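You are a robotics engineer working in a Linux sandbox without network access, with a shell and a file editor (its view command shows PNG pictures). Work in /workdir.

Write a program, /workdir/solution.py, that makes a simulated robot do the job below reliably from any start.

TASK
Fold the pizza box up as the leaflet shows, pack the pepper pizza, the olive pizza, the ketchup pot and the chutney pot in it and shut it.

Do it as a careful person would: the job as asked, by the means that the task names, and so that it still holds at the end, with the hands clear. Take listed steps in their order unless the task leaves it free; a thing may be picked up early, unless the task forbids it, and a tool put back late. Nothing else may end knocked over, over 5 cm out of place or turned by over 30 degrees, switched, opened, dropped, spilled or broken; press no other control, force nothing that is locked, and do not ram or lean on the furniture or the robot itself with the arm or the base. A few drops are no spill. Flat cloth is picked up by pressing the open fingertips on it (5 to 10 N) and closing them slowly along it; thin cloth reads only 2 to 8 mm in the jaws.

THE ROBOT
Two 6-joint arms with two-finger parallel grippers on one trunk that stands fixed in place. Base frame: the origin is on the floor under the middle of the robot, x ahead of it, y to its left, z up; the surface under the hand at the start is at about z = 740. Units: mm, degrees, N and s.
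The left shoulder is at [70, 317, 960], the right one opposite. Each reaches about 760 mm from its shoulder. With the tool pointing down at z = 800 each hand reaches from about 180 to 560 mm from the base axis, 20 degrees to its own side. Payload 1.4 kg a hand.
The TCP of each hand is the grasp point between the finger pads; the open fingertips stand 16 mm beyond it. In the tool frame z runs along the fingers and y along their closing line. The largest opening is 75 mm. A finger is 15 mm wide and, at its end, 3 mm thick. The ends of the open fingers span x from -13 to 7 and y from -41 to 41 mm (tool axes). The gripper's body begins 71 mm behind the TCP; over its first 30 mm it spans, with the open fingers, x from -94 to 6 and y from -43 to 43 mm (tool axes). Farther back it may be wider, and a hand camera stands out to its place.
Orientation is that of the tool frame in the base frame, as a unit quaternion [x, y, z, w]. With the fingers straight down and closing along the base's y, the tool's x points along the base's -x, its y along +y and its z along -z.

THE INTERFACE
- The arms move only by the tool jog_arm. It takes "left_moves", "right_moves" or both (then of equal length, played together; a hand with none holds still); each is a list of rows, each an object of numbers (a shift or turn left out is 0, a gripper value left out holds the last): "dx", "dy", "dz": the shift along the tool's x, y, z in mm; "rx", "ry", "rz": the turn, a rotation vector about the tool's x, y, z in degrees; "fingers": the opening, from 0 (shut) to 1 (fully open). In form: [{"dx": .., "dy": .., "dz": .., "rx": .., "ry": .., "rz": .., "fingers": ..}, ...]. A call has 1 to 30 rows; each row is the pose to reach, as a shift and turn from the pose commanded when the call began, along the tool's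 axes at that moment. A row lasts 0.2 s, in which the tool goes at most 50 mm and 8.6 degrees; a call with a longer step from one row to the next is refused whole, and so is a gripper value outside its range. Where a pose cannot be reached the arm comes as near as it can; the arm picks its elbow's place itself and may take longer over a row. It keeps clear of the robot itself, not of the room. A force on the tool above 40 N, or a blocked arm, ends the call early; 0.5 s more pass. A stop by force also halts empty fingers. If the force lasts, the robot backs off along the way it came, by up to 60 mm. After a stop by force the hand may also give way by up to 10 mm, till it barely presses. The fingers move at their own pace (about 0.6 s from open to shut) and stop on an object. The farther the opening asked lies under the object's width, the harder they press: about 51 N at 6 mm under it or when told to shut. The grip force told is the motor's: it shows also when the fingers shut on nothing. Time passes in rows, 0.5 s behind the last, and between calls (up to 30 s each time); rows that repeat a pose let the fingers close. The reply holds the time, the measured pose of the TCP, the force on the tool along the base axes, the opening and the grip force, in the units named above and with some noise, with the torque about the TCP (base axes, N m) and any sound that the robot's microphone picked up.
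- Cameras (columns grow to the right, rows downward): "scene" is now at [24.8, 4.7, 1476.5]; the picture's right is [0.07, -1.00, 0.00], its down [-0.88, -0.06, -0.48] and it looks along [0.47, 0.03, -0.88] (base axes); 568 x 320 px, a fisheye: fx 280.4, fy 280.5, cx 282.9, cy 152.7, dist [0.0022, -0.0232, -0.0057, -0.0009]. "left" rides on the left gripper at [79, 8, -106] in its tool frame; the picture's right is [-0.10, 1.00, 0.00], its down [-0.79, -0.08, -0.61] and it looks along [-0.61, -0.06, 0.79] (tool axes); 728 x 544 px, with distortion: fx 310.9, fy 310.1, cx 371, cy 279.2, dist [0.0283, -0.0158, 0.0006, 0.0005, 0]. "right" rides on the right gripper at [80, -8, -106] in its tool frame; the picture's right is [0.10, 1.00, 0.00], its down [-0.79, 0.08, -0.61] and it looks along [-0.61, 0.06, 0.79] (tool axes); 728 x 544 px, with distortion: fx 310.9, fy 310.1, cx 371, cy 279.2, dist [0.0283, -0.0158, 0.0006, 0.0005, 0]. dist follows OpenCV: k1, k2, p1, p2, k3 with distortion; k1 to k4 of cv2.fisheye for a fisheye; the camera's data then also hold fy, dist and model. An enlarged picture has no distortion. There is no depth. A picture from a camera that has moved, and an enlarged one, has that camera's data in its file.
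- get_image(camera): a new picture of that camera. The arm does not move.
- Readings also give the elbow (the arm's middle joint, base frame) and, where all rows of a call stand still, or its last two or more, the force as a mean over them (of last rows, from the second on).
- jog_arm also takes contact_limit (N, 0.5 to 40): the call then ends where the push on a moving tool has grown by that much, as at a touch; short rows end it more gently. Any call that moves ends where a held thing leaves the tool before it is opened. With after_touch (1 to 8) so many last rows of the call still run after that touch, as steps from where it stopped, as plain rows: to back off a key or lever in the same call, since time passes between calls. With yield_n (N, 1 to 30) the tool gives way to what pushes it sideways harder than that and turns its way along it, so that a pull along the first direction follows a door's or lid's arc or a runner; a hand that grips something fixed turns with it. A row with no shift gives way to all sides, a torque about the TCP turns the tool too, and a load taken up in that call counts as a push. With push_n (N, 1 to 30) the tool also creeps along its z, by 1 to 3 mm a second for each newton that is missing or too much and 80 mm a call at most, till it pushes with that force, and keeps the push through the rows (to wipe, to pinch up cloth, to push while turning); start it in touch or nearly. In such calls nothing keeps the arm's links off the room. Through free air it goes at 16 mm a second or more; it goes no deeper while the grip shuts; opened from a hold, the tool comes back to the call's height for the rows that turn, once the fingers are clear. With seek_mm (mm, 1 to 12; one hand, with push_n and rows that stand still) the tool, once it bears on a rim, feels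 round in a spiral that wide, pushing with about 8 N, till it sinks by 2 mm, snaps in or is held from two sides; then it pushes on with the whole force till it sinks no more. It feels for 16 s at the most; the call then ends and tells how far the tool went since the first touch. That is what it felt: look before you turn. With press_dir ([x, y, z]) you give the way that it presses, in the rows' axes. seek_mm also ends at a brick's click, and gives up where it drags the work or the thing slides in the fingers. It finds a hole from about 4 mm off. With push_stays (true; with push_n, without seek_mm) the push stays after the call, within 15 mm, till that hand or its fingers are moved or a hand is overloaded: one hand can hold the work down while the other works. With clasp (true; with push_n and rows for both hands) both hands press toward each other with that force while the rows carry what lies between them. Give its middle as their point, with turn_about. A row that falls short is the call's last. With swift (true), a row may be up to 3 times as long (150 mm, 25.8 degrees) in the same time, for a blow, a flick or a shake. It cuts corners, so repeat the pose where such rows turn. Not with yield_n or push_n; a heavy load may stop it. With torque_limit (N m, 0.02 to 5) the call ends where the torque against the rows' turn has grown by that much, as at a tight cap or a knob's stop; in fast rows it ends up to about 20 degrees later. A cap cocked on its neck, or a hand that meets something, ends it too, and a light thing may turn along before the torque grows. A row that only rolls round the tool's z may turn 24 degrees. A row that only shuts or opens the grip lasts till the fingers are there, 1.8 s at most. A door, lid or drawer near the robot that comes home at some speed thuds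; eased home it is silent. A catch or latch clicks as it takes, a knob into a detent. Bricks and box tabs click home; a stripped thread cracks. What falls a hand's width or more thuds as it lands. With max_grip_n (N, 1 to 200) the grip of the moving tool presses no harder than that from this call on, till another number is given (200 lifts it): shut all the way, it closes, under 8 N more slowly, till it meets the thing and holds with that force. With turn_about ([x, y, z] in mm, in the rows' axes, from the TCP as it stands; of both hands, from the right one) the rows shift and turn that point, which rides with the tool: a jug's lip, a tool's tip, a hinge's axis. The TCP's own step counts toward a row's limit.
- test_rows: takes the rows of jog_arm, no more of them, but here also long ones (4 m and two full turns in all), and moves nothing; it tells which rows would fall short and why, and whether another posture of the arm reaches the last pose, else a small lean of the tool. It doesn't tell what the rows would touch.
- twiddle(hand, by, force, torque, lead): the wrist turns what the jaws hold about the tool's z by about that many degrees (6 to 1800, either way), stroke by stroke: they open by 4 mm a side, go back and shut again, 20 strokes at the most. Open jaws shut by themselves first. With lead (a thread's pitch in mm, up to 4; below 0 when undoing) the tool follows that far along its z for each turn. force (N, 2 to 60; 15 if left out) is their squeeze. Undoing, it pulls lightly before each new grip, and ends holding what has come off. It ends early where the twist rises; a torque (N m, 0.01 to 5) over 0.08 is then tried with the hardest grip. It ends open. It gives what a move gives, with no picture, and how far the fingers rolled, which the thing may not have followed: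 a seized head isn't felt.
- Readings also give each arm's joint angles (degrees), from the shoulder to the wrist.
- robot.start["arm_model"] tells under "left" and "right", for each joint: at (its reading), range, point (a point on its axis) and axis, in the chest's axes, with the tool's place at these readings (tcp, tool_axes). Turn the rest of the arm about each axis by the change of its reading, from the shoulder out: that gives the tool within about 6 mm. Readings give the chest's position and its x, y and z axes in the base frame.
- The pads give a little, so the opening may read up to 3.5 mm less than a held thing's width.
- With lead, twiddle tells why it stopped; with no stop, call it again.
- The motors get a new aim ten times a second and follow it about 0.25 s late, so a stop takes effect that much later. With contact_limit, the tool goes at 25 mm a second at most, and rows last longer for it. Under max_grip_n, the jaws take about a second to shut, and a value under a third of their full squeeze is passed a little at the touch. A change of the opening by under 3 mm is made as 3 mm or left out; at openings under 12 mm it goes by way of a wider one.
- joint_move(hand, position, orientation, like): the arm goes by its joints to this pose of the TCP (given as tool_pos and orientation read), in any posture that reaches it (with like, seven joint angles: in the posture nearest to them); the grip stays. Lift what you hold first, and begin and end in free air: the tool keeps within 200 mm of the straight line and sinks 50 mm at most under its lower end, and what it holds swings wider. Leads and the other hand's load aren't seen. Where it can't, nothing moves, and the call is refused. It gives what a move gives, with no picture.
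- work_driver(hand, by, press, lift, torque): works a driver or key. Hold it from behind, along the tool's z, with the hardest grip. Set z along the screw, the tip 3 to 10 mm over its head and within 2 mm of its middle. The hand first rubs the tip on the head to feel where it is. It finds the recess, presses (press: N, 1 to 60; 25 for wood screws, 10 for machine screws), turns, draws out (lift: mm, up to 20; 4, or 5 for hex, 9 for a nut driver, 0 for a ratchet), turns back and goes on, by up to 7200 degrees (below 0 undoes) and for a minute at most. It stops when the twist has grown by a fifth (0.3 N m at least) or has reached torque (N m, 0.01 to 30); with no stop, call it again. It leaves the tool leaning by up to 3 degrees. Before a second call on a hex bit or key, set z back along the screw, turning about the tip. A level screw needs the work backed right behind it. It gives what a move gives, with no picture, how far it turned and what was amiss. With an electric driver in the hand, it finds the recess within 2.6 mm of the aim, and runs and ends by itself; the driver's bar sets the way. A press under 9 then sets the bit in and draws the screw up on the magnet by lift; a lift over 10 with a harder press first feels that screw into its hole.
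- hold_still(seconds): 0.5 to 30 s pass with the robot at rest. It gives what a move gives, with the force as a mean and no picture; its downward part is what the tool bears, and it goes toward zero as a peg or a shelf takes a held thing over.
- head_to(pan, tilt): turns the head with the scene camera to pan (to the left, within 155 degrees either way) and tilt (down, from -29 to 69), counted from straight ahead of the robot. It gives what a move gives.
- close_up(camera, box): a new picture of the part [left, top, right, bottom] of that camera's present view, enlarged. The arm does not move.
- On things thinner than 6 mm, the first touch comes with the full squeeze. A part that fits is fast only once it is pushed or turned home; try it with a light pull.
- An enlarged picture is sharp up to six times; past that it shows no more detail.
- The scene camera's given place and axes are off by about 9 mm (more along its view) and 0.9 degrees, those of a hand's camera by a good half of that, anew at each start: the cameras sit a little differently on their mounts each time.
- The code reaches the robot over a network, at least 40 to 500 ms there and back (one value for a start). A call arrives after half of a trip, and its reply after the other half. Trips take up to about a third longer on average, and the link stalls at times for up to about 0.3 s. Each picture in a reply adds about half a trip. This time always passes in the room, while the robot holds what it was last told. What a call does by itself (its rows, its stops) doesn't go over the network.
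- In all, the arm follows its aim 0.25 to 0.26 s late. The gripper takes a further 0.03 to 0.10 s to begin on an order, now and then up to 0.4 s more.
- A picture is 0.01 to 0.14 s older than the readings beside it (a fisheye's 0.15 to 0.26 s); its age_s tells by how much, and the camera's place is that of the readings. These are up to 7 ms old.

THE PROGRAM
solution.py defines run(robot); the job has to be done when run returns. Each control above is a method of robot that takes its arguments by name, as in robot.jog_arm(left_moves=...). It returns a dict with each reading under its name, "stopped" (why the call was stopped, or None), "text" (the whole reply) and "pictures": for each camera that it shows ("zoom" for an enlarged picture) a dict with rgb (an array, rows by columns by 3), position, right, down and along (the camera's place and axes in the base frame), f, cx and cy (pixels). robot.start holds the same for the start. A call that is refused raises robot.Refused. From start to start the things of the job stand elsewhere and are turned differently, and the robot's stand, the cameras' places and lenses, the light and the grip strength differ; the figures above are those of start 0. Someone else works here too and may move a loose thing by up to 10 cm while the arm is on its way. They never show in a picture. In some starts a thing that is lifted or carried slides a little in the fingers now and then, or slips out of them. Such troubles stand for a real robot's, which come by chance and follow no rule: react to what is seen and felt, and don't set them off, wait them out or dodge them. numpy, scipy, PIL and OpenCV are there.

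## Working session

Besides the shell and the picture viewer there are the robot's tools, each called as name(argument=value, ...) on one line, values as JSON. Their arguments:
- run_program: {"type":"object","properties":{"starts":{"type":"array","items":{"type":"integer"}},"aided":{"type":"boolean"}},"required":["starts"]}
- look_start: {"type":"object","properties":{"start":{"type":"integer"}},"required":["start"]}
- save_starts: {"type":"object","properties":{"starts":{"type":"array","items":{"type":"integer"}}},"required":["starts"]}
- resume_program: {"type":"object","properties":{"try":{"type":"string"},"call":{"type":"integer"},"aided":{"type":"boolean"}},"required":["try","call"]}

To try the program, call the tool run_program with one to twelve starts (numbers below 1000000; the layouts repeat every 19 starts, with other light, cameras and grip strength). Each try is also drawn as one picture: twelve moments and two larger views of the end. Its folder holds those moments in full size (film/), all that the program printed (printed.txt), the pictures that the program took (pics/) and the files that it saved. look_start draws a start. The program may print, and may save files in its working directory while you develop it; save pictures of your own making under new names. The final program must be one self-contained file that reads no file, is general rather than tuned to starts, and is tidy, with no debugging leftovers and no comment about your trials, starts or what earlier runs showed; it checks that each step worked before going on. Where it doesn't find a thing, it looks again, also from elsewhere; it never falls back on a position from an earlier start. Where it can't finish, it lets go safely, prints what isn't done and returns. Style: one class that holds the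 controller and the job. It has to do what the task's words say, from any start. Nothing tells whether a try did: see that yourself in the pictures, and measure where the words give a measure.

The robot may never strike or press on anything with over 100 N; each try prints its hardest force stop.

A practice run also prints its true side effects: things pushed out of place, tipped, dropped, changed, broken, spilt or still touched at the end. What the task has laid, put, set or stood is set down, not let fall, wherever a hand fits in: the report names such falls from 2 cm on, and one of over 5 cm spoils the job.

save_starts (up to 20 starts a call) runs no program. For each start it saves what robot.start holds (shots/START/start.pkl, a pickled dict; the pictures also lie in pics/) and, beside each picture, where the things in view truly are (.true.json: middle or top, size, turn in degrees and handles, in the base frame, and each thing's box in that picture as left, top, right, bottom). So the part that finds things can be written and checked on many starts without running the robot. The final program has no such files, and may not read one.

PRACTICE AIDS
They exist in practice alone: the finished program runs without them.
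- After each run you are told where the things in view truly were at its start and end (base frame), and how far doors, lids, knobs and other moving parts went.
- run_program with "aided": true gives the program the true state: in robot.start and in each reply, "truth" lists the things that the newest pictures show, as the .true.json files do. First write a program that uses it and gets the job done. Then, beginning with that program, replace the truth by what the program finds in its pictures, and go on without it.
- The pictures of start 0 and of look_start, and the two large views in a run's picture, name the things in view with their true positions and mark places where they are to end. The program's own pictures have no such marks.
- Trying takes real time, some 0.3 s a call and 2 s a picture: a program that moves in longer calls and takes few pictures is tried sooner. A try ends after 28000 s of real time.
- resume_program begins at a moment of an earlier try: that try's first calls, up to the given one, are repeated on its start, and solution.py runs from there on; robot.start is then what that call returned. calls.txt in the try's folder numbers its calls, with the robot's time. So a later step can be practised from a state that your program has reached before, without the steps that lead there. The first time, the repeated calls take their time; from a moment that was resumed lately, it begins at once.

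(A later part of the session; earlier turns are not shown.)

```bash
cd /workdir; cat src/i_shut.py src/d_plan.py
```

```text
    # ---------------------------------------------------------------- shutting

    def lid_pose(self, way, wall, lid, reach):
        """The place of the shut fingertips and the tool's axes that push the lid so far from its crease."""
        swing = wall + lid
        back = np.interp(swing, [0, 60, 100, 130], [way['back'], 46, 46, 38])
        axes = self.tool_axes(-Y, back, way['lean'], way['flip'])
        x = np.interp(reach, [60, 150], [np.clip(way['x'], -30, 30), way['x']])
        on_face, corner = (self.on_panel('lid', (x, 146.7 + s, -2), back_wall=wall, lid=lid) for s in (reach, 184))
        if swing < 62:
            return corner + (184 - reach) * self.tool_axes(-Y, back - 14)[:, 2], axes
        return on_face, axes

    def shut_options(self):
        """Ways to lift the lid by its far edge, to push the back wall upright and the lid down."""
        path = [(0, 0, 184), (5, 35, 160), (6, 72, 125), (0, 78, 3), (90, 40, 3)]
        options = []
        for x, lean, flip, back in itertools.product(range(-60, 61, 30), range(-36, 37, 12), (1, -1), (44, 34, 24)):
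            way = dict(x=x, lean=lean, flip=flip, back=back)
            places, axes = zip(*[self.lid_pose(way, *stage) for stage in path])
            options.append(self.option(np.array([axes[0], axes[0], *axes]), [places[0] + vec(0, 34, 60), places[0] + vec(0, 23, 14), *places], 0,
                                       cost=(lean / 45) ** 2 + (x / 55) ** 2 + ((44 - back) / 15) ** 2, foot=places[0], **way))
        return options

    def wall_options(self):
        """Ways to hold the front wall."""
        return [self.option(self.tool_axes(Y, 0, lean, flip), [(x, -93.2, 95), (x, -93.2, 20)], 34, cost=(lean / 45) ** 2 + abs(x) / 100,
                            spot=vec(x, -93.2, 20), lean=lean, flip=flip)
                for x, lean, flip in itertools.product((-30, 0, 30), range(-36, 37, 12), (1, -1))]

    def hold_wall(self, hold):
        hand, place = hold['hand'], hold['spot']
        self.settle(hand, self.stroke(hold, place + 44 * Z))
        self.settle(hand, self.stroke(hold, place), 10)
        self.move({hand: [self.stroke(hold, place, opening=0)]}, rest=5, max_grip_n=60)
        self.st('wall held', hand)

    def brace(self, hold, place, force):
        return self.stroke(hold, place, force * Y, 0, self.tool_axes(Y, -force / 3, hold['lean'], hold['flip']))

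    def raise_lid(self, way, hold):
        """Lifts a flat lid by its far edge till it stays up a little; then gets under it and down to its crease."""
        hand, flat = way['hand'], self.angles['back wall'] + self.angles['lid'] < 14
        self.expect(17, back_wall=31, lid=28)

        def push(wall, lid, reach, shift=(0, 0, 0), force=(0, 0, 0)):
            place, axes = self.lid_pose(way, wall, lid, reach)
            return self.stroke(way, place + shift, force, axes=axes)

        def go(tag, start, end, count=6, step=12, **more):
            self.move({hand: [push(*stage, **more) for stage in np.linspace(start, end, count)[1:]]}, step)
            self.show(tag, hand)

        low = 8 * abs(cos_sin(way['lean'])[1])
        self.move({hand: [push(0, 0, 184, (0, 33, 36))]})
        self.settle(hand, push(0, 0, 184, (0, 18, 9 + low)), 8)
        held = self.felt(hold)
        if flat:
            place, borne = self.touch_down(way, [push(0, 0, 184, (0, 13, height)) for height in np.arange(4 + low, -3, -2)])
            self.show('table', hand)
            ground = (place[2] + 1.5 + borne / 11) * Z
            self.move({hand: [push(0, 0, 184, ground + (0, off, 2)) for off in (13, 5)] + [push(0, 0, 184, ground, (0, -force, -2)) for force in (0, 3, 6, 9)],
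                       hold['hand']: [self.brace(hold, held + force * Y, force) for force in (0, 0, 0, 2, 4, 6)]}, 4)
            self.show('corner', hand)
            stages = (0, 0, 8), (1, 3, 7), (3, 12, 6), (5, 40, 5), (6, 68, 4)
            for first, last in zip(stages, stages[1:]):
                rows = [push(wall, lid, 184, ground, (0, -force * cos_sin(wall + lid - 12)[0], -force * cos_sin(wall + lid - 12)[1]))
                        for wall, lid, force in np.linspace(first, last, 7)[1:]]
                self.move({hand: rows, hold['hand']: [self.brace(hold, held + (last[2] - 4) * Y, last[2] - 2)]}, 10)
                self.show(f'arc {last[1]}', hand)
            self.call('hold_still', seconds=5)
            go('down', (6, 64, 186), (3, 36, 188))
            go('off', (3, 36, 188), (0, 10, 204))
        else:
            self.move({hand: [push(0, 10, 204)]})
        go('under', (0, 10, 204), (1, 12, 154), step=8)
        self.snap((0, 300, 40), 70)
        go('40', (1, 12, 154), (5, 35, 152))
        go('60', (5, 35, 152), (6, 54, 145))
        go('75', (6, 56, 145), (5, 70, 110))
        go('low', (5, 70, 110), (0, 58, 34), 4)
        self.settle(hand, push(0, 78, 3, (0, 9, 5)), 8)
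        self.move({hand: [push(0, 78, 3, (0, 7, -3)), push(0, 78, 3, (0, -1, -3))]}, 4)
        self.show('crease', hand)
        self.snap((0, 90, 60), 70)
        self.push_wall(way, hold, held)

    def push_wall(self, way, hold, held):
        hand, x = way['hand'], np.clip(way['x'], -30, 30)
        shift = np.maximum((self.felt(way) - self.lid_pose(way, 0, 78, 2)[0]) * [0, 1, 1], [0, -20, 0])

        def push(wall, inward, lift):
            c, s = cos_sin(wall)
            place = vec(x, 96.6 + 53.5 * c + 1.5 * s, 1.5 + (53.5 - 4 * s) * s)
            return self.stroke(way, place + shift, vec(0, -inward * c - lift * s, lift * c - inward * s), axes=self.lid_pose(way, wall, 40, 0)[1])

        self.move({hand: [push(0, force, 0) for force in (4, 8, 11)], hold['hand']: [self.brace(hold, held, force) for force in (4, 8, 11)]}, 5)
        self.show('pushed', hand)
        for part in np.array_split(np.linspace(0, 54, 18), 3):
            self.move({hand: [push(wall, 11 - wall / 14, min(2 + wall / 3, 6)) for wall in part]}, 5)
            self.show(f'wall {part[-1]:.0f}', hand)
        self.move({hand: [push(wall, 7 - (wall - 54) / 9, 6) for wall in np.linspace(57, 88, 10)]}, 5)
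        self.show('wall 90', hand)
        self.call('hold_still', seconds=10)
        self.move({hand: [push(wall, 0, 0) for wall in (75, 60, 45)] + [self.stroke(way, vec(x, 200, 40) + shift, axes=self.lid_pose(way, 45, 0, 0)[1])],
                   hold['hand']: [self.stroke(hold, held, opening=0)]}, 8)
        self.move({hold['hand']: [self.stroke(hold, held + height * Z) for height in (0, 0, 0, 75)]}, 10, max_grip_n=200)
        self.show('off', hand)

    def lid_angles(self, swing):
        """How the back wall and the lid share a swing, pushed from where they rest."""
        wall, lid = self.angles['back wall'], self.angles['lid']
        wall = np.interp(swing, [min(wall + lid, 140), 143, 153], [min(wall, 85), 85, 90])
        return {'back wall': wall, 'lid': swing - wall}

    def on_lid(self, x, swing, reach):
        return self.on_panel('lid', (x, 146.7 + reach, -1), **self.lid_angles(swing))

    def tuck_options(self):
        """Ways to lower the lid with one finger and to tuck its flap in with the other."""
        rest, options = self.angles['back wall'] + self.angles['lid'], []
        for x, lean, flip, back in itertools.product((-25, 0, 25), range(-30, 31, 10), (1, -1), (16, 0, -18, -36, -46)):
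            start = self.on_lid(x, rest, 160 - min(back, 0) / 3) + 22 * Y
            axes = [self.tool_axes(-Y, tilt, lean, flip) for tilt in (back, back, 0, -14, 10)]
            places = [start + 55 * Z, start, self.on_lid(x, 160, 155), self.on_lid(x, 172, 110), self.on_lid(x, 180, 118)]
            options.append(self.option(axes, places, OPEN, -flip, (lean / 35) ** 2 + abs(x) / 60 + (16 - back) / 45 + (back < -40),
                                       x=x, lean=lean, flip=flip, back=back, alone=2))
        return options

    def post_options(self):
        """Ways to stand the shut fingers on the table, against the back wall."""
        return [self.option(self.tool_axes(-Y, 17, lean, flip), [(0, 135, 80), (0, 107, 0)], 0, cost=(lean / 40) ** 2,
                            spot=vec(0, 107, 0), foot=vec(0, 107, 0), lean=lean, flip=flip)
                for lean, flip in itertools.product(range(-30, 31, 10), (1, -1))]

    def shut_lid(self, way, post):
        hand, x, flare = way['hand'], way['x'], self.angles['flap']
        rest = self.angles['back wall'] + self.angles['lid']

        def tool(back):
            return self.tool_axes(-Y, back, way['lean'], way['flip'])

        def lower(swing, back, reach, shift=(0, 0, 0), down=0.0):
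            return self.stroke(way, self.on_lid(x, swing, reach) + shift, -down * Z, axes=tool(back))

        def tuck(swing, flap, back, force):
            place = self.on_panel('flap', (x, 329.5 + 28, 0), flap=flap, **self.lid_angles(swing))
            return self.stroke(dict(way, finger=way['flip']), place, force * Y, OPEN, tool(back))

        def go(tag, rows, step):
            self.move({hand: rows}, step)
            self.show(tag, hand, way['finger']); self.st('   outer', hand, -way['finger'])

        reach, leaning = 160 - min(way['back'], 0) / 3, max(way['back'], -36)
        self.settle(hand, lower(rest, way['back'], reach, (0, 22, 45)))
        go('behind', [lower(rest, way['back'], reach, (0, 22, 0))], 15)
        go('120', [lower(*stage) for stage in np.linspace((rest, leaning, reach), (120, leaning, 162), 6)], 12)
        go('145', [lower(swing, leaning, 160, down=1) for swing in np.linspace(120, 145, 5)], 10)
        go('160', [lower(*stage, down=1.5) for stage in np.linspace((145, leaning, 160), (160, 0, 155), 5)], 8)
        self.snap((0, -30, 70), 60)
        self.expect(3, back_wall=88)
        self.expect(25, lid=70)
        self.expect(10, flap=flare)
        self.glance(way)
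        if self.angles['lid'] < 52 or self.reading[hand + '_gripper_force'] > 8:
            raise Trouble('the lid has not come down freely')
        spot = post['spot'] + x * X
        self.travel(post['hand'], self.stroke(post, spot + vec(0, 28, 80)))
        self.peek(post['hand'])
        self.settle(post['hand'], self.stroke(post, spot + vec(0, 14, 14)))
        self.press(dict(post, spot=spot))
        self.snap((0, -30, 70), 60)
        go('half', [tuck(*stage) for stage in np.linspace((161, flare, -1, 0), (162, 85, -4, 5), 5)], 6)
        go('in', [tuck(*stage) for stage in np.linspace((162, 85, -4, 5), (163, 110, -8, 10), 5)], 6)
        self.snap((0, -60, 70), 50)
        go('down', [tuck(*stage) for stage in np.linspace((163, 110, -8, 10), (172, 106, -14, 10), 6)], 5)
        go('eased', [tuck(*stage) for stage in np.linspace((172, 106, -14, 10), (171, 80, -10, 0), 4)], 6)
        self.snap((0, -60, 60), 50)
        go('rolled', [lower(172, back, 118, down=2) for back in (-4, 4, 10)], 6)
        go('home', [lower(swing, 10, 118, down=down) for swing, down in ((175, 4), (178, 6), (180, 8))], 4)
        go('let go', [lower(180, 10, 118, (0, 0, height)) for height in (0, 15, 70)], 12)
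        self.let_up(post)

    # ---------------------------------------------------------------- choosing hands and postures

    @staticmethod
    def tool_axes(push, back=0.0, lean=0.0, flip=1):
        """Fingers down and closing along the way of the push; leaning back from that way, and sideways."""
        upright = np.stack([np.cross(flip * push, -Z), flip * push, -Z], 1)
        return turn(back * np.cross(push, Z)) @ upright @ about(1, lean)

    @staticmethod
    def option(axes, places, opening, finger=0, cost=0.0, **more):
        """One way to do a step: the places that a fingertip passes in the box frame, with the tool's axes."""
        places = np.array(places, float)
        axes = np.broadcast_to(axes, (len(places), 3, 3))
        return dict(axes=axes, tcp=places - axes @ vec(0, finger * opening / 2, TIP), opening=opening,
                    finger=finger, cost=cost, **more)

    def clear_of_card(self, options, angles, skip, wanted=8.0):
        """The options in which the hand keeps off the panels that it isn't meant to touch."""
        balls = self.hand_balls(options[0]['opening'])
        middles = np.array([o['tcp'][:, None] + balls[:, :3] @ o['axes'].transpose(0, 2, 1) for o in options])
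        distance = (self.card_distance(middles, angles, skip) - balls[:, 3]).min((1, 2))
        return [dict(o, cost=o['cost'] + max(wanted - d, 0) / wanted) for o, d in zip(options, distance) if d > 0]

    @staticmethod
    def tightness(room, least, ample):
        """The cost of having little room."""
        return np.where(room > least, 5 * np.maximum((ample - room) / (ample - least), 0) ** 3, np.inf)

    def rate(self, hand, options, boxes, avoid=None):
        """The cost of each option for a hand, with the box at each of these places; and the joint angles."""
        if len(boxes) > 1 and len(boxes) * len(options) > 3000:
            halves = [self.rate(hand, options, half, avoid) for half in np.array_split(boxes, 2)]
            return [np.concatenate(parts) for parts in zip(*halves)]
        origin, frame = self.box_frame(boxes)
        frame = frame[:, None, None]
        tcp = origin[:, None, None] + apply(frame, [o['tcp'] for o in options])
        q = self.solve(hand, tcp, frame @ np.array([o['axes'] for o in options]))
        margin = self.joint_margin(hand, q).min(-1)
        usable = (margin > 1) & (abs(np.diff(q[..., 5])).max(-1, initial=0) < 150)
        middles, radii = self.arm_balls(hand, q[usable], options[0]['opening'])
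        room = np.full(margin.shape, -1.0)
        avoid = self.loose_things() if avoid is None else avoid
        near = self.things_distance(middles, [name for name in self.things if name not in avoid]) + 8
        guarded = box_distance(self.arm_balls(hand, q[usable] - self.offsets[hand], options[0]['opening'])[0], *PLATFORM) - 14
        room[usable] = (np.minimum(self.room_distance(middles), np.minimum(near, guarded)) - radii).min((-1, -2))
        cost = [o['cost'] for o in options] + self.tightness(margin, 1, 15) + self.tightness(room, 4, 26)
        for posture in [posture for arm, posture in self.shunned if arm == hand]:
            cost = cost + np.maximum(1.2 - abs(q - posture).max(-1).min(-1) / 16, 0)
        if 'foot' in options[0]:
            feet = origin[:, None] + apply(frame[:, 0], [o['foot'] for o in options])
            cost = cost + self.tightness(self.table_room(feet), 6, 25)
        return cost, q

    def choose(self, works, holds, boxes, fares, hands=HANDS):
        """The cheapest place for the box, with an option for the working hand and one for the other."""
        best = (np.inf, self.box, None, None)
        for hand in hands:
            work_cost, work_q = self.rate(hand, works, boxes)
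            order = np.argsort(work_cost.min(1) + fares)[:np.isfinite(work_cost.min(1)).sum()]
            if len(order) == 0:
                continue
            order = order[np.unique(np.int32(np.linspace(0, 1, 90) ** 2 * (len(order) - 1)))]
            if holds is None:
                n, i = order[0], work_cost[order[0]].argmin()
                best = min(best, (fares[n] + work_cost[n, i], boxes[n], dict(works[i], hand=hand), None), key=lambda plan: plan[0])
                continue
            hold_cost, hold_q = self.rate(OTHER[hand], holds, boxes[order])
            bound = work_cost[order].min(1) + hold_cost.min(1) + fares[order]
            for m in np.argsort(bound):
                if bound[m] >= best[0]:
                    break
                n = order[m]
                i, j = (np.argsort(cost)[:min(most, np.isfinite(cost).sum())] for cost, most in ((work_cost[n], 24), (hold_cost[m], 70)))
                gap = self.gap(self.arm_balls(hand, work_q[n, i][:, None, works[0].get('alone', 0):], works[0]['opening']),
                               self.arm_balls(OTHER[hand], hold_q[m, j][None, :, -1:], holds[0]['opening'])).min(-1)
                total = fares[n] + work_cost[n, i][:, None] + hold_cost[m, j] + self.tightness(gap, 18, 60)
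                a, b = np.unravel_index(total.argmin(), total.shape)
                if total[a, b] < best[0]:
                    best = (total[a, b], boxes[n], dict(works[i[a]], hand=hand), dict(holds[j[b]], hand=OTHER[hand]))
        return best

    def hold_options(self, spots, angles):
        """Ways to press the base on the table with the shut fingers."""
        options = []
        tilts = [(0, 0)] + list(itertools.product((20, 36), range(0, 360, 45)))
        for spot, (tilt, toward), roll in itertools.product(spots, tilts, range(0, 360, 60)):
            axes = turn(tilt * vec(*cos_sin(toward), 0)) @ about(2, roll) @ np.diag([-1.0, 1, -1])
            options.append(self.option(axes, [vec(*spot[:2], CARD + 60), vec(*spot[:2], CARD)], 0, cost=spot[2] + (tilt / 50) ** 2, spot=vec(*spot[:2], CARD), foot=vec(*spot[:2], 0)))
        return self.clear_of_card(options, angles, ['base'] + [name for name in angles if self.lies_flat(name, angles)])

    def lies_flat(self, name, angles):
        return name == 'base' or (abs(angles[name]) < 8 and self.lies_flat(PANELS[name][0], angles))
```

```bash
cd /workdir; cat tmp/g; cat src/x_dev.py | head -60; grep -n "grasp" runs/086_start*/log.txt | cut -c1-220 | head -60
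```

```text
#!/bin/bash
# g RUN_startN from to [egrep pattern] : compact log between call numbers
awk -v a=$2 -v b=$3 '{n=substr($1,2)+0; if(n>=a&&n<=b) print}' /workdir/runs/$1/log.txt | grep -v -e '   B' -e '^\[[0-9 s]*\] KEY jog_arm stopped' -e 'stops so far' -e '] snap' -e '] SAVED' -e '   outer' | grep -E "${4:-.}" | sed -E 's/^\[([0-9]+) [0-9]+s\]/\1/; s/ tip / /; s/np.float64//g; s/array//g; s/; the commanded pose is now the measured one//; s/, approached as far as the arm can//; s/ lag \[[^]]*\]//; s/\[ +/[/g; s/ +/ /g; s/\. / /g; s/\.\]/]/g; s/ cpu [0-9]+//; s/stopped in row//; s/ \(1 is at the shoulder\)//' | cut -c1-${5:-170}

import pickle, time, base64, zlib
np.set_printoptions(precision=1, suppress=True, linewidth=220)
SHORT={'lid flap':'flap','left lid wing':'left wing','right lid wing':'right wing'}
KNOWN={'mean force','time_s','tool_pos','orientation','contact_force','wrist_torque','grip_width','gripper_force','joint angles','elbow','chest position','chest axes','head pan, tilt','stopped','text','pictures','truth','arm_model'}
def ab(n): return ''.join(w[0] for w in n.split()).upper()
class Dev(PizzaBoxJob):
    SNAP=True
    def __init__(s, robot):
        s.T={}; s.calls=0; s.out=open('log.txt','w'); s.rec=[]; s.truth(robot.start); super().__init__(robot)
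    def truth(s,r):
        for t in r.get('truth',[]) or []: s.T[t['name']]=t
        s.seen=[t['name'] for t in r.get('truth',[]) or []]; s.when=getattr(s,'when',{}); s.when.update({SHORT.get(n[10:],n[10:]):s.calls for n in s.seen}); s.fresh=[n for n,c in s.when.items() if 0<=s.calls-c<3]
    def call(s,control,**kw):
        r=super().call(control,**kw); s.calls+=1; s.truth(r)
        if r.get('stopped'): s.log('STOPPED',r['stopped'][:70],[(r[h+'_contact_force'],s.in_box(s.fingertip(h))) for h in HANDS if h in r['stopped']] if s.box is not None else '')
        for k in r:
            if 'joints allow' not in k and k not in KNOWN and k.replace('left_','').replace('right_','') not in KNOWN and control not in('get_image','close_up'): s.log('KEY',control,k,str(r[k])[:150])
        return r
    def log(s,*a): print(f'[{s.calls} {s.reading["time_s"]:.0f}s]',*a,file=s.out,flush=True)
    def tang(s): return {SHORT.get(n[10:],n[10:]):t['now'] for n,t in s.T.items() if 'now' in t and n.startswith('pizza box')}
    def tbox(s): b=s.T.get('pizza box'); return vec(*b['centre'][:2],b['yaw']) if b else s.box
    def state(s): return ' '.join(f"{''.join(w[0] for w in n.split()).upper()}={a:.0f}" for n,a in s.tang().items() if abs(a-s.__dict__.setdefault('shown',{}).get(n,0))>1.5 and not s.shown.__setitem__(n,a))+f" box{s.tbox()}"+(f" tilt{s.T['pizza box']['tilt']}" if s.T.get('pizza box',{}).get('tilt') else '')
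    def st(s,tag,h,finger=0):
        fr=s.box_frame()[1]; s.log(tag,h[0],'tip',s.in_box(s.fingertip(h,finger)),'F',s.force(h)@fr,'lag',(s.aimed_joints(h)-s.joints(h))[3:],'w',s.reading[h+'_grip_width'],'g',s.reading[h+'_gripper_force'],s.state())
    def snap(s,P=(0,0,20),n=62):
        if not s.SNAP: return
        u=np.clip(s.project(s.placed(s.overview),s.in_room([P]))[0][0],[n,n],[568-n,320-n]); s.call('close_up',camera='scene',box=[int(x) for x in(u[0]-n,u[1]-n,u[0]+n,u[1]+n)]); s.log('snap')
    def keep(s):
        s.rec.append((s.calls,s.tbox(),s.tang(),{h:s.joints(h) for h in HANDS},dict(s.opening))); pickle.dump(s.rec,open('rec.pkl','wb'))
    def save(s,tag):
        d={k:v for k,v in s.__dict__.items() if k not in('robot','out','rim','borders','reading','rec','picture','checkpoint','get_ready')}; d['reading']={k:v for k,v in s.reading.items() if k not in('pictures','text','truth','arm_model')}
        pickle.dump(d,open(f'state_{tag}.pkl','wb')); s.log('SAVED',tag,'call',s.calls)
    def restore(s,blob):
        d=pickle.loads(zlib.decompress(base64.b64decode(blob))); s.__dict__.update(d); s.adrift={h:True for h in HANDS}
    def route(s,h,goal,opening):
        t=time.process_time()
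        try: return super().route(h,goal,opening)
        finally:
            if time.process_time()-t>1.5: s.log('route cpu',h,round(time.process_time()-t,1),s.clearance(h,np.array([s.aimed_joints(h),goal]),opening),s.aimed_joints(h),goal)
    def trace(s,h,l,e): pass
    def final(s): s.shown={}; return s.state()
    def settle(s,h,goal,*a):
        super().settle(h,goal,*a); e=s.pose(h)[0]-s.chain(h,goal[:6])[0]
        if np.linalg.norm(e)>3: s.log('UNSETTLED',h,e@s.box_frame()[1],'q',s.joints(h),'lack',goal[:6]-s.joints(h),'trim',s.trim[h],'F',s.force(h))
    def show(s,*a): s.st(*a)
runs/086_start76/log.txt:1147:[862 1642s] grasp l tip [-217.  -615.4   10.3] F [7.3 5.1 3.3] lag [ 0.8  0.  -0.2] w 44.9 g 4.0  box[ 366.  -43. -171.]
runs/086_start76/log.txt:1175:[880 1682s] grasp l tip [-154.  -551.9   10.5] F [-5.1 -2.6  0.1] lag [ 1.   0.1 -0.2] w 44.3 g 4.2  box[ 366.  -43. -171.]
runs/086_start76/log.txt:1202:[899 1723s] grasp l tip [ -47.5 -503.9   14.8] F [4.8 2.9 2.2] lag [ 0.8 -0.2  0.2] w 44.1 g 6.2  box[ 366.  -43. -171.]
runs/086_start76/log.txt:1204:[900 1724s] grasp l tip [ -47.6 -504.    14.8] F [3.9 2.1 1.9] lag [ 0.8 -0.2  0.2] w 44.1 g 5.6  box[ 366.  -43. -171.]
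runs/086_start76/log.txt:1206:[901 1726s] grasp l tip [ -47.6 -504.    14.8] F [4.3 1.6 1.9] lag [ 0.8 -0.2  0.2] w 44.1 g 6.6  box[ 366.  -43. -171.]
runs/086_start76/log.txt:1232:[919 1767s] grasp l tip [ -98.  -441.5   16.9] F [-0.  -0.6  0.2] lag [ 0.3  0.2 -0.1] w 43.5 g 6.2  box[ 366.  -43. -171.]
runs/086_start76/log.txt:1234:[920 1769s] grasp l tip [ -98.1 -441.4   16.9] F [ 0.7 -0.  -0.3] lag [ 0.3  0.2 -0.1] w 43.5 g 6.8  box[ 366.  -43. -171.]
runs/086_start78/log.txt:650:[1276 2501s] grasp r tip [ -39.5 -252.9    9.3] F [-1.8 -1.8  2.5] lag [0.3 0.1 0.1] w 43.7 g 5.3  box[ 362. -132. -163.]
runs/086_start78/log.txt:664:[1296 2545s] grasp l tip [-114.5 -209.     9.5] F [ 3.2 -3.   0.8] lag [1.  0.  0.3] w 45.3 g 3.4  box[ 362. -132. -163.]
runs/086_start78/log.txt:665:[1297 2547s] grasp l tip [-114.6 -208.9    9.5] F [ 2.7 -2.3  0.4] lag [0.9 0.  0.3] w 45.3 g 3.8  box[ 362. -132. -163.]
runs/086_start78/log.txt:702:[1338 2641s] grasp l tip [ -60.4 -179.8   16.5] F [-8.4  3.5  3.6] lag [ 1.   0.1 -0.1] w 45.3 g 7.5  box[ 409. -105.  171.]
runs/086_start78/log.txt:717:[1359 2689s] grasp l tip [ -84.3 -228.7   16.5] F [-3.5  1.8  3.8] lag [ 0.7  0.  -0. ] w 44.4 g 5.9  box[ 409. -105.  171.]
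runs/086_start78/log.txt:718:[1360 2691s] grasp l tip [ -84.3 -228.7   16.5] F [-3.5  1.5  3.4] lag [ 0.7  0.  -0. ] w 44.4 g 6.0  box[ 409. -105.  171.]
runs/086_start78/log.txt:719:[1361 2693s] grasp l tip [ -84.3 -228.7   16.5] F [-2.1  0.6  3.6] lag [ 0.7  0.  -0. ] w 44.4 g 5.7  box[ 409. -105.  171.]
runs/086_start78/log.txt:720:[1362 2695s] grasp l tip [ -84.4 -228.7   16.5] F [-3.1  0.8  2.7] lag [ 0.9 -0.  -0. ] w 44.4 g 6.2  box[ 409. -105.  171.]
runs/086_start81/log.txt:651:[1211 1990s] grasp l tip [  48.9 -393.4   10.1] F [-2.2 -0.5  0.7] lag [ 1.4 -0.   0.3] w 44.3 g 3.9  box[444.  10. 153.]
runs/086_start81/log.txt:665:[1233 2031s] grasp l tip [  58.7 -304.5    8.7] F [-3.2 -1.   1.1] lag [ 0.9 -0.1 -0. ] w 46.8 g 2.1  box[444.  10. 153.]
runs/086_start81/log.txt:666:[1234 2033s] grasp l tip [  58.6 -304.4    8.7] F [-2.9 -1.9  0.8] lag [ 0.9 -0.1  0.1] w 43.7 g 4.3  box[444.  10. 153.]
runs/086_start81/log.txt:679:[1257 2073s] grasp l tip [ 103.5 -199.9   16.3] F [-0.3  0.6  2.4] lag [0.4 0.1 0.3] w 45.0 g 8.5  box[444.  10. 153.]
runs/086_start81/log.txt:691:[1279 2113s] grasp l tip [  55.8 -198.2   15.5] F [-1.4  0.1  3. ] lag [0.1 0.2 0.1] w 43.7 g 7.1  box[444.  10. 153.]
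runs/086_start83/log.txt:884:[1041 1935s] grasp r tip [-127.5 -296.5    9.1] F [6.1 5.4 0.7] lag [ 0.6 -0.  -0. ] w 44.3 g 3.3  box[ 352. -212. -160.]
runs/086_start83/log.txt:886:[1042 1937s] grasp r tip [-127.6 -296.4    9.1] F [5.1 4.5 0.6] lag [ 0.6 -0.  -0. ] w 44.3 g 3.4  box[ 352. -212. -160.]
runs/086_start83/log.txt:888:[1043 1939s] grasp r tip [-127.6 -296.5    9.1] F [4.1 4.9 0.5] lag [ 0.6 -0.  -0. ] w 44.3 g 3.9  box[ 352. -212. -160.]
runs/086_start83/log.txt:968:[1097 2047s] grasp l tip [  27.8 -273.     9.9] F [-0.  -0.4  2.4] lag [0.7 0.1 0.3] w 43.9 g 3.9  box[373. -84. 168.]
runs/086_start83/log.txt:993:[1114 2084s] grasp l tip [ -31.2 -368.9   17.5] F [0.8 0.7 3.7] lag [0.3 0.1 0. ] w 45.4 g 7.6  box[373. -84. 168.]
runs/086_start83/log.txt:1019:[1132 2123s] grasp l tip [  46.2 -385.    16.1] F [2.6 1.1 1.7] lag [ 0.3 -0.  -0.1] w 43.9 g 6.9  box[373. -84. 168.]
runs/086_start85/log.txt:1852:[1386 2250s] grasp l tip [-212.2  -88.2   10. ] F [-1.3  0.7  2.1] lag [ 1.3 -0.2 -0. ] w 42.6 g 5.9  box[345.  34. 169.]
runs/086_start85/log.txt:1883:[1407 2288s] grasp l tip [-184.5 -170.7   10.5] F [-2.5  0.8  1.2] lag [ 0.8  0.1 -0. ] w 44.5 g 3.2  box[345.  34. 169.]
runs/086_start85/log.txt:1885:[1408 2289s] grasp l tip [-184.5 -170.4   10.5] F [-0.1  0.4  1.6] lag [ 0.7  0.1 -0.1] w 44.5 g 3.9  box[345.  34. 169.]
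runs/086_start85/log.txt:1914:[1426 2329s] grasp l tip [-190.1 -285.3   15.6] F [11.2  2.   1.1] lag [1.  0.  0.1] w 45.4 g 7.2  box[345.  34. 169.]
runs/086_start85/log.txt:1947:[1449 2371s] grasp l tip [-115.7 -253.9   16. ] F [5.8 1.2 2.3] lag [ 0.4 -0.1 -0.3] w 43.8 g 8.0  box[345.  34. 169.]
runs/086_start90/log.txt:483:[893 1744s] grasp l tip [ -69.5 -253.8    8.8] F [-7.4  2.1 -0.5] lag [ 1.3 -0.4 -0.1] w 45.2 g 3.7  box[ 371. -104.  163.]
runs/086_start90/log.txt:496:[917 1789s] grasp l tip [  18.9 -253.2   11.9] F [ 4.3 -0.2 -0.8] lag [-0.4 -0.5 -0.1] w 45.2 g 3.4  box[ 371. -104.  163.]
runs/086_start90/log.txt:497:[918 1791s] grasp l tip [  18.8 -253.2   11.9] F [ 3.3 -0.2 -0.2] lag [-0.4 -0.4 -0.1] w 45.2 g 3.2  box[ 371. -104.  163.]
runs/086_start90/log.txt:498:[919 1793s] grasp l tip [  18.6 -253.1   12. ] F [ 3.6 -0.6  1.3] lag [-0.4 -0.4 -0.2] w 45.2 g 3.3  box[ 371. -104.  163.]
runs/086_start90/log.txt:499:[920 1795s] grasp l tip [  19.7 -253.2   11.5] F [ 0.2 -0.3 -1.3] lag [-0.4 -0.4 -0.2] w 41.1 g 7.7  box[ 371. -104.  163.]
runs/086_start90/log.txt:511:[940 1836s] grasp l tip [ 126.3 -293.9   14.9] F [-2.1  0.2 -0.4] lag [1.1 0.1 0.2] w 45.2 g 5.3  box[ 371. -104.  163.]
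runs/086_start90/log.txt:512:[941 1838s] grasp l tip [ 126.3 -293.9   14.9] F [-2.1  0.2 -1.2] lag [1.1 0.1 0.2] w 45.2 g 5.0  box[ 371. -104.  163.]
runs/086_start90/log.txt:513:[942 1840s] grasp l tip [ 126.3 -293.9   14.9] F [-2.1 -0.6  0.2] lag [1.1 0.1 0.2] w 45.2 g 5.0  box[ 371. -104.  163.]
runs/086_start90/log.txt:514:[943 1842s] grasp l tip [ 126.3 -293.9   14.9] F [-1.4 -0.  -0.7] lag [1.1 0.1 0.2] w 45.2 g 5.4  box[ 371. -104.  163.]
runs/086_start90/log.txt:526:[966 1885s] grasp l tip [ 128.9 -217.    15.1] F [ 3.2 -0.4  3.6] lag [0.5 0.  0. ] w 43.9 g 8.0  box[ 371. -104.  163.]
```

```bash
cd /workdir; cat src/h_pack.py
```

```text
    # ---------------------------------------------------------------- packing

    @staticmethod
    def relative(pose, frame):
        """A pose on the table (x, y, turn), seen from another."""
        return np.r_[(pose[:2] - frame[:2]) @ about(2, frame[2])[:2, :2], pose[2] - frame[2]]

    @staticmethod
    def absolute(pose, frame):
        return np.r_[frame[:2] + about(2, frame[2])[:2, :2] @ pose[:2], frame[2] + pose[2]]

    def loose_things(self):
        """The things that aren't in the box."""
        return [name for name, pose in self.things.items() if name == 'tray' or abs(self.relative(pose, self.box)[:2]).max() > 90]

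    def grasp_options(self, name, step=30):
        """Ways to hold a pizza or a pot, in its own frame."""
        middle, depth, opening, step = (18, 7, 70, 180) if name.endswith('pizza') else (29, 12, 66, step)
        options = []
        for roll, lean in itertools.product(range(0, 360, step), LEANS):
            axes = about(2, roll) @ self.tool_axes(Y, 0, lean)
            place = middle * Z + axes @ vec(2, 0, depth)
            options.append(self.option(axes, [place + 70 * Z, place], opening, cost=(lean / 35) ** 2, spot=place, lean=lean))
        return options

    def rim_options(self):
        """Ways to hold the tray by its rim, in its own frame."""
        spots = [(sign * 73, y, -sign * X) for sign in (1, -1) for y in (-115, -37, 61)]
        spots += [(x, sign * 148, -sign * Y) for sign in (1, -1) for x in (-45, 0, 45)]
        things = {name: self.relative(pose, self.things['tray']) for name, pose in self.things.items()}
        balls, options = self.hand_balls(26), []
        for (x, y, inward), back, lean, flip in itertools.product(spots, (0, 18), (-32, -16, 0, 16, 32), (1, -1)):
            place, axes = vec(x, y, 6 + abs(lean) / 12), self.tool_axes(inward, back, lean, flip)
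            middles = place + (balls[:, :3] - TIP * Z) @ axes.T + TABLE * Z
            room = (self.things_distance(middles, ['tray'], things) - balls[:, 3]).min()
            if room > 0:
                cost = (lean / 60) ** 2 + back / 40 + self.tightness(room, 0, 10) / 3
                options.append(self.option(axes, [place + 55 * Z, place], 26, cost=cost, spot=place))
        return options

    def tray_outline(self, trays):
        x, y = np.meshgrid(np.linspace(-75, 75, 5), np.linspace(-150, 150, 9))
        origin, frame = self.box_frame(trays)
        return origin[..., None, :] + np.c_[x.ravel(), y.ravel(), np.full(x.size, 2)] @ np.swapaxes(frame, -1, -2)

    def tray_moves(self):
        """Places that the tray can be drawn to: their fares, and for the best holds their costs and the arm's balls on the way."""
        tray = self.things['tray']
        moves = np.array(list(itertools.product(np.arange(-300, 31, 30.0), np.arange(-270, 271, 30.0), (-50, -25, 0, 25, 50))))
        moves = moves[np.argsort(np.linalg.norm(moves, axis=1))]
        for share in (1, 0.6, 0.3):
            outline = self.tray_outline(tray + share * moves)
            room = np.minimum(self.room_distance(outline + 30 * Z), self.table_room(outline) + 55).min(-1)
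            moves = moves[room >= min(room[0] - 2 + 10 * share, 12)]
        costs, balls = [], []
        for hand in HANDS:
            cost, q = self.rate(hand, self.rim_options(), tray + moves, ())
            cost = np.where(abs(q[:, :, 1, 5] - q[0, :, 1, 5]) < 90, np.maximum(cost, cost[0]), np.inf)
            best = np.argsort(cost)[:, :5]
            costs.append(np.take_along_axis(cost, best, 1))
            balls.append(self.arm_balls(hand, np.linspace(q[0, best, 1], q[np.arange(len(q))[:, None], best, 1], 3, axis=2), 26))
        costs = np.concatenate(costs, 1) + 2.5 + np.linalg.norm(moves * [1, 1, 2.4], axis=1)[:, None] / 120
        costs[0] = 0
        keep = costs.min(1) < np.inf
        return tray + moves[keep], costs[keep], np.concatenate([middles for middles, _ in balls], 1)[keep], balls[0][1]

    def plan_packing(self, names):
        """Where the box and the tray have to stand for a hand to reach both. The first of the things counts most."""
        trays, rim_costs, rim_balls, radii = self.tray_moves()
        boxes, fares = self.placements()
        totals = rim_costs.min(1)[:, None] + fares
        for name in names:
            options, pose = self.grasp_options(name, 60), self.relative(self.things[name], trays[0])
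            picks = [self.absolute(pose, tray if (abs(pose[:2]) < [75, 150]).all() else trays[0]) for tray in trays]
            puts = [self.absolute(vec(*PLACES[name], 0), box) for box in boxes]
            cost = np.inf if name == names[0] else 4
            snug = self.snugness(options, self.absolute(vec(*PLACES[name], 0), self.box)[None], [name], -10)
            for hand in HANDS:
                pick, put = (self.rate(hand, options, np.array(poses), ())[0] for poses in (picks, puts))
                put += snug
                pick, put = (part.reshape(len(part), -1, len(LEANS)).min(1) for part in (pick, put))
                cost = np.minimum(cost, (pick[:, None] + put).min(-1))
            totals = totals + cost
        best = (totals[0].min(), boxes[totals[0].argmin()], trays[0])
        for m in np.argsort(totals[1:].min(1)) + 1:
            chosen = np.nonzero(totals[m] < best[0])[0]
            if len(chosen) == 0:
                break
            origin, frame = self.box_frame(boxes[chosen])
            tray_room, hand_room = (box_distance((points.reshape(-1, 3) - origin[:, None]) @ frame, *OPEN_BOX).reshape(-1, *points.shape[:-1])
                                    for points in (self.tray_outline(np.linspace(trays[0], trays[m], 4)[1:]), rim_balls[m]))
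            total = totals[m, chosen] + self.tightness(tray_room.min((1, 2)), 8, 28)
            total += (rim_costs[m] - rim_costs[m].min() + self.tightness((hand_room - radii).min((2, 3)), 3, 15)).min(1)
            best = min(best, (total.min(), boxes[chosen[total.argmin()]], trays[m]), key=lambda plan: plan[0])
        return best

    def draw_tray(self, goal):
        """Slides the tray by its rim."""
        start, options, plans = self.things['tray'], self.rim_options(), []
        for hand in HANDS:
            cost, q = self.rate(hand, options, np.linspace(start, goal, 3), ())
            cost = cost + self.snugness(options, np.linspace(start, goal, 3), self.things)
            cost = np.where(np.ptp(q[:, :, 1, 5], axis=0) < 90, cost.max(0), np.inf)
            plans.append((cost.min(), dict(options[cost.argmin()], hand=hand)))
        cost, way = min(plans, key=lambda plan: plan[0])
        if not np.isfinite(cost):
            raise Trouble('no hand can move the tray')
        self.note('tray', cost, way)
        hand, place = way['hand'], way['spot']

        def hold(tray, opening, height=0.0):
            return self.stroke(dict(way, frame=tray), place + height * Z, opening=opening)

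        self.park(OTHER[hand])
        self.travel(hand, hold(start, 26, 55), rest=2)
        start = self.sight(hand, 'tray')
        self.settle(hand, hold(start, 26, 18))
        self.move({hand: [hold(start, 26, -1)]}, 5, rest=2)
        lift = max(self.fingertip(hand)[2] - TABLE - place[2], 0)
        self.move({hand: [hold(start, 0, lift)]}, rest=6, max_grip_n=40)
        self.st(f'rim {lift:.1f}', hand)
        held = self.reading[hand + '_grip_width'] > 0.8
        if held:
            self.home = start if self.home is None else self.home
            self.move({hand: [hold(tray, 0, lift + 2.5) for tray in np.linspace(start, goal, 16)]}, 8, rest=2)
            self.st('drawn', hand)
            for name, pose in self.things.items():
                if (abs(self.relative(pose, start)[:2]) < [75, 150]).all():
                    self.things[name] = self.absolute(self.relative(pose, start), goal)
            self.things['tray'] = goal
        end = goal if held else start
        self.move({hand: [hold(end, 18, lift + 1)] * 3 + [hold(end, 18, 55)]}, 15)

    def sight(self, hand, name):
        """The pose of the tray, a pizza or a pot as the hand over it sees it."""
        view, known = self.picture(hand), self.things[name]
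        others = {other: self.things[other] for other in PLACES if other != name}
        pose, score = self.find_tray(view, known, 50) if name == 'tray' else self.find_thing(view, name, known, 60, others)
        if score < (0.1 if name == 'tray' else LIKENESS) or abs(pose - known)[:2].max() > 25:
            raise Trouble(f'the {name} is not where it was')
        return np.r_[pose[:2], known[2] + (not name.endswith('pot')) * ((pose[2] - known[2] + 90) % 180 - 90)]

    def snugness(self, options, poses, skip, wider=0):
        """The cost of how near the hand comes to the card and to other things, for each option at each of these poses."""
        balls = self.hand_balls(options[0]['opening'] + wider)
        middles = np.array([o['tcp'][:, None] + balls[:, :3] @ o['axes'].transpose(0, 2, 1) for o in options])
        middles = np.array([origin + middles @ frame.T for origin, frame in zip(*self.box_frame(poses))])
        distance = np.minimum(self.things_distance(middles, skip), self.card_distance(self.in_box(middles), self.angles, ['base']))
        return self.tightness((distance - balls[:, 3]).min((-1, -2)), -1, 8) / 2

    def plan_carry(self, name):
        """The grasp for a thing, and its pose in the box."""
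        options = self.grasp_options(name)
        turns = (0, 180) if name.endswith('pizza') else range(0, 360, 30)
        poses = np.array([self.things[name]] + [self.absolute(vec(*PLACES[name], angle), self.box) for angle in turns])
        plans = []
        for hand in HANDS:
            cost, q = self.rate(hand, options, poses, ())
            cost[0] += self.snugness(options, poses[:1], [name, 'tray'])[0]
            cost[1:] += self.snugness(options, poses[1:], [name], -10)
            total = cost[0] + cost[1:] + abs(q[1:, :, 0, 5] - q[0, :, 0, 5]) / 300
            slot, best = np.unravel_index(total.argmin(), total.shape)
            plans.append((total[slot, best], dict(options[best], hand=hand), poses[1 + slot]))
        return min(plans, key=lambda plan: plan[0])

    def carry(self, name, way, goal):
        """Puts a thing into the box. Tells whether the hand kept it all the way."""
        hand, place, start = way['hand'], way['spot'], self.things[name]
        width, least = SIZES[name.split()[-1]][1], GRIPS[name.split()[-1]]

        def hold(pose, opening, height=0.0):
            return self.stroke(dict(way, frame=pose), place + height * Z, opening=opening)

        def holding():
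            return width - 15 < self.reading[hand + '_grip_width'] < width + 8

        self.park(OTHER[hand])
        self.travel(hand, hold(start, way['opening'], 70), rest=2)
        start = self.sight(hand, name)
        self.settle(hand, hold(start, way['opening'], 30))
        self.settle(hand, hold(start, way['opening']), 8)
        for limit in np.arange(4) * 0.8 + least:
            self.move({hand: [hold(start, 0)]}, rest=12 if limit == least else 5, max_grip_n=limit)
            self.st('grasp', hand)
            if self.reading[hand + '_gripper_force'] > least + 0.2:
                break
        if not holding():
            self.move({hand: [hold(start, way['opening'])] * 3 + [hold(start, way['opening'], 70)]})
            return False
        ends = hold(start, 0, 68), hold(goal, 0, 68)
        between = np.linspace(*ends, 12)
        position, axes, _ = self.chain(hand, between[:, :6])
        level = axes[0] @ np.eye(3)
        rows = []
        for tcp, tool in zip(np.linspace(position[0], position[-1], 12), axes):
            swing = np.degrees(np.arctan2(np.cross(level[:, 1], tool[:, 1])[2], level[:, 1] @ tool[:, 1]))
            rows.append(np.r_[self.solve(hand, tcp, about(2, swing) @ level), 0])
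        kept = self.move({hand: rows}, 16, holding=True) and holding()
        if kept:
            self.peek(hand)
            self.settle(hand, hold(goal, 0, 40))
            kept = self.move({hand: [hold(goal, 0, -1)]}, 5, rest=2, holding=True) and holding()
        self.st('set', hand)
        here = np.r_[self.aimed_joints(hand), width + 10]
        self.move({hand: [here] * 4})
        self.anchor(hand)
        position, axes = self.pose(hand)
        self.move({hand: [np.r_[self.solve(hand, position + height * Z, axes), width + 10] for height in (15, 40, 70)]}, 15)
        if kept:
            self.things[name] = goal
        return kept
```

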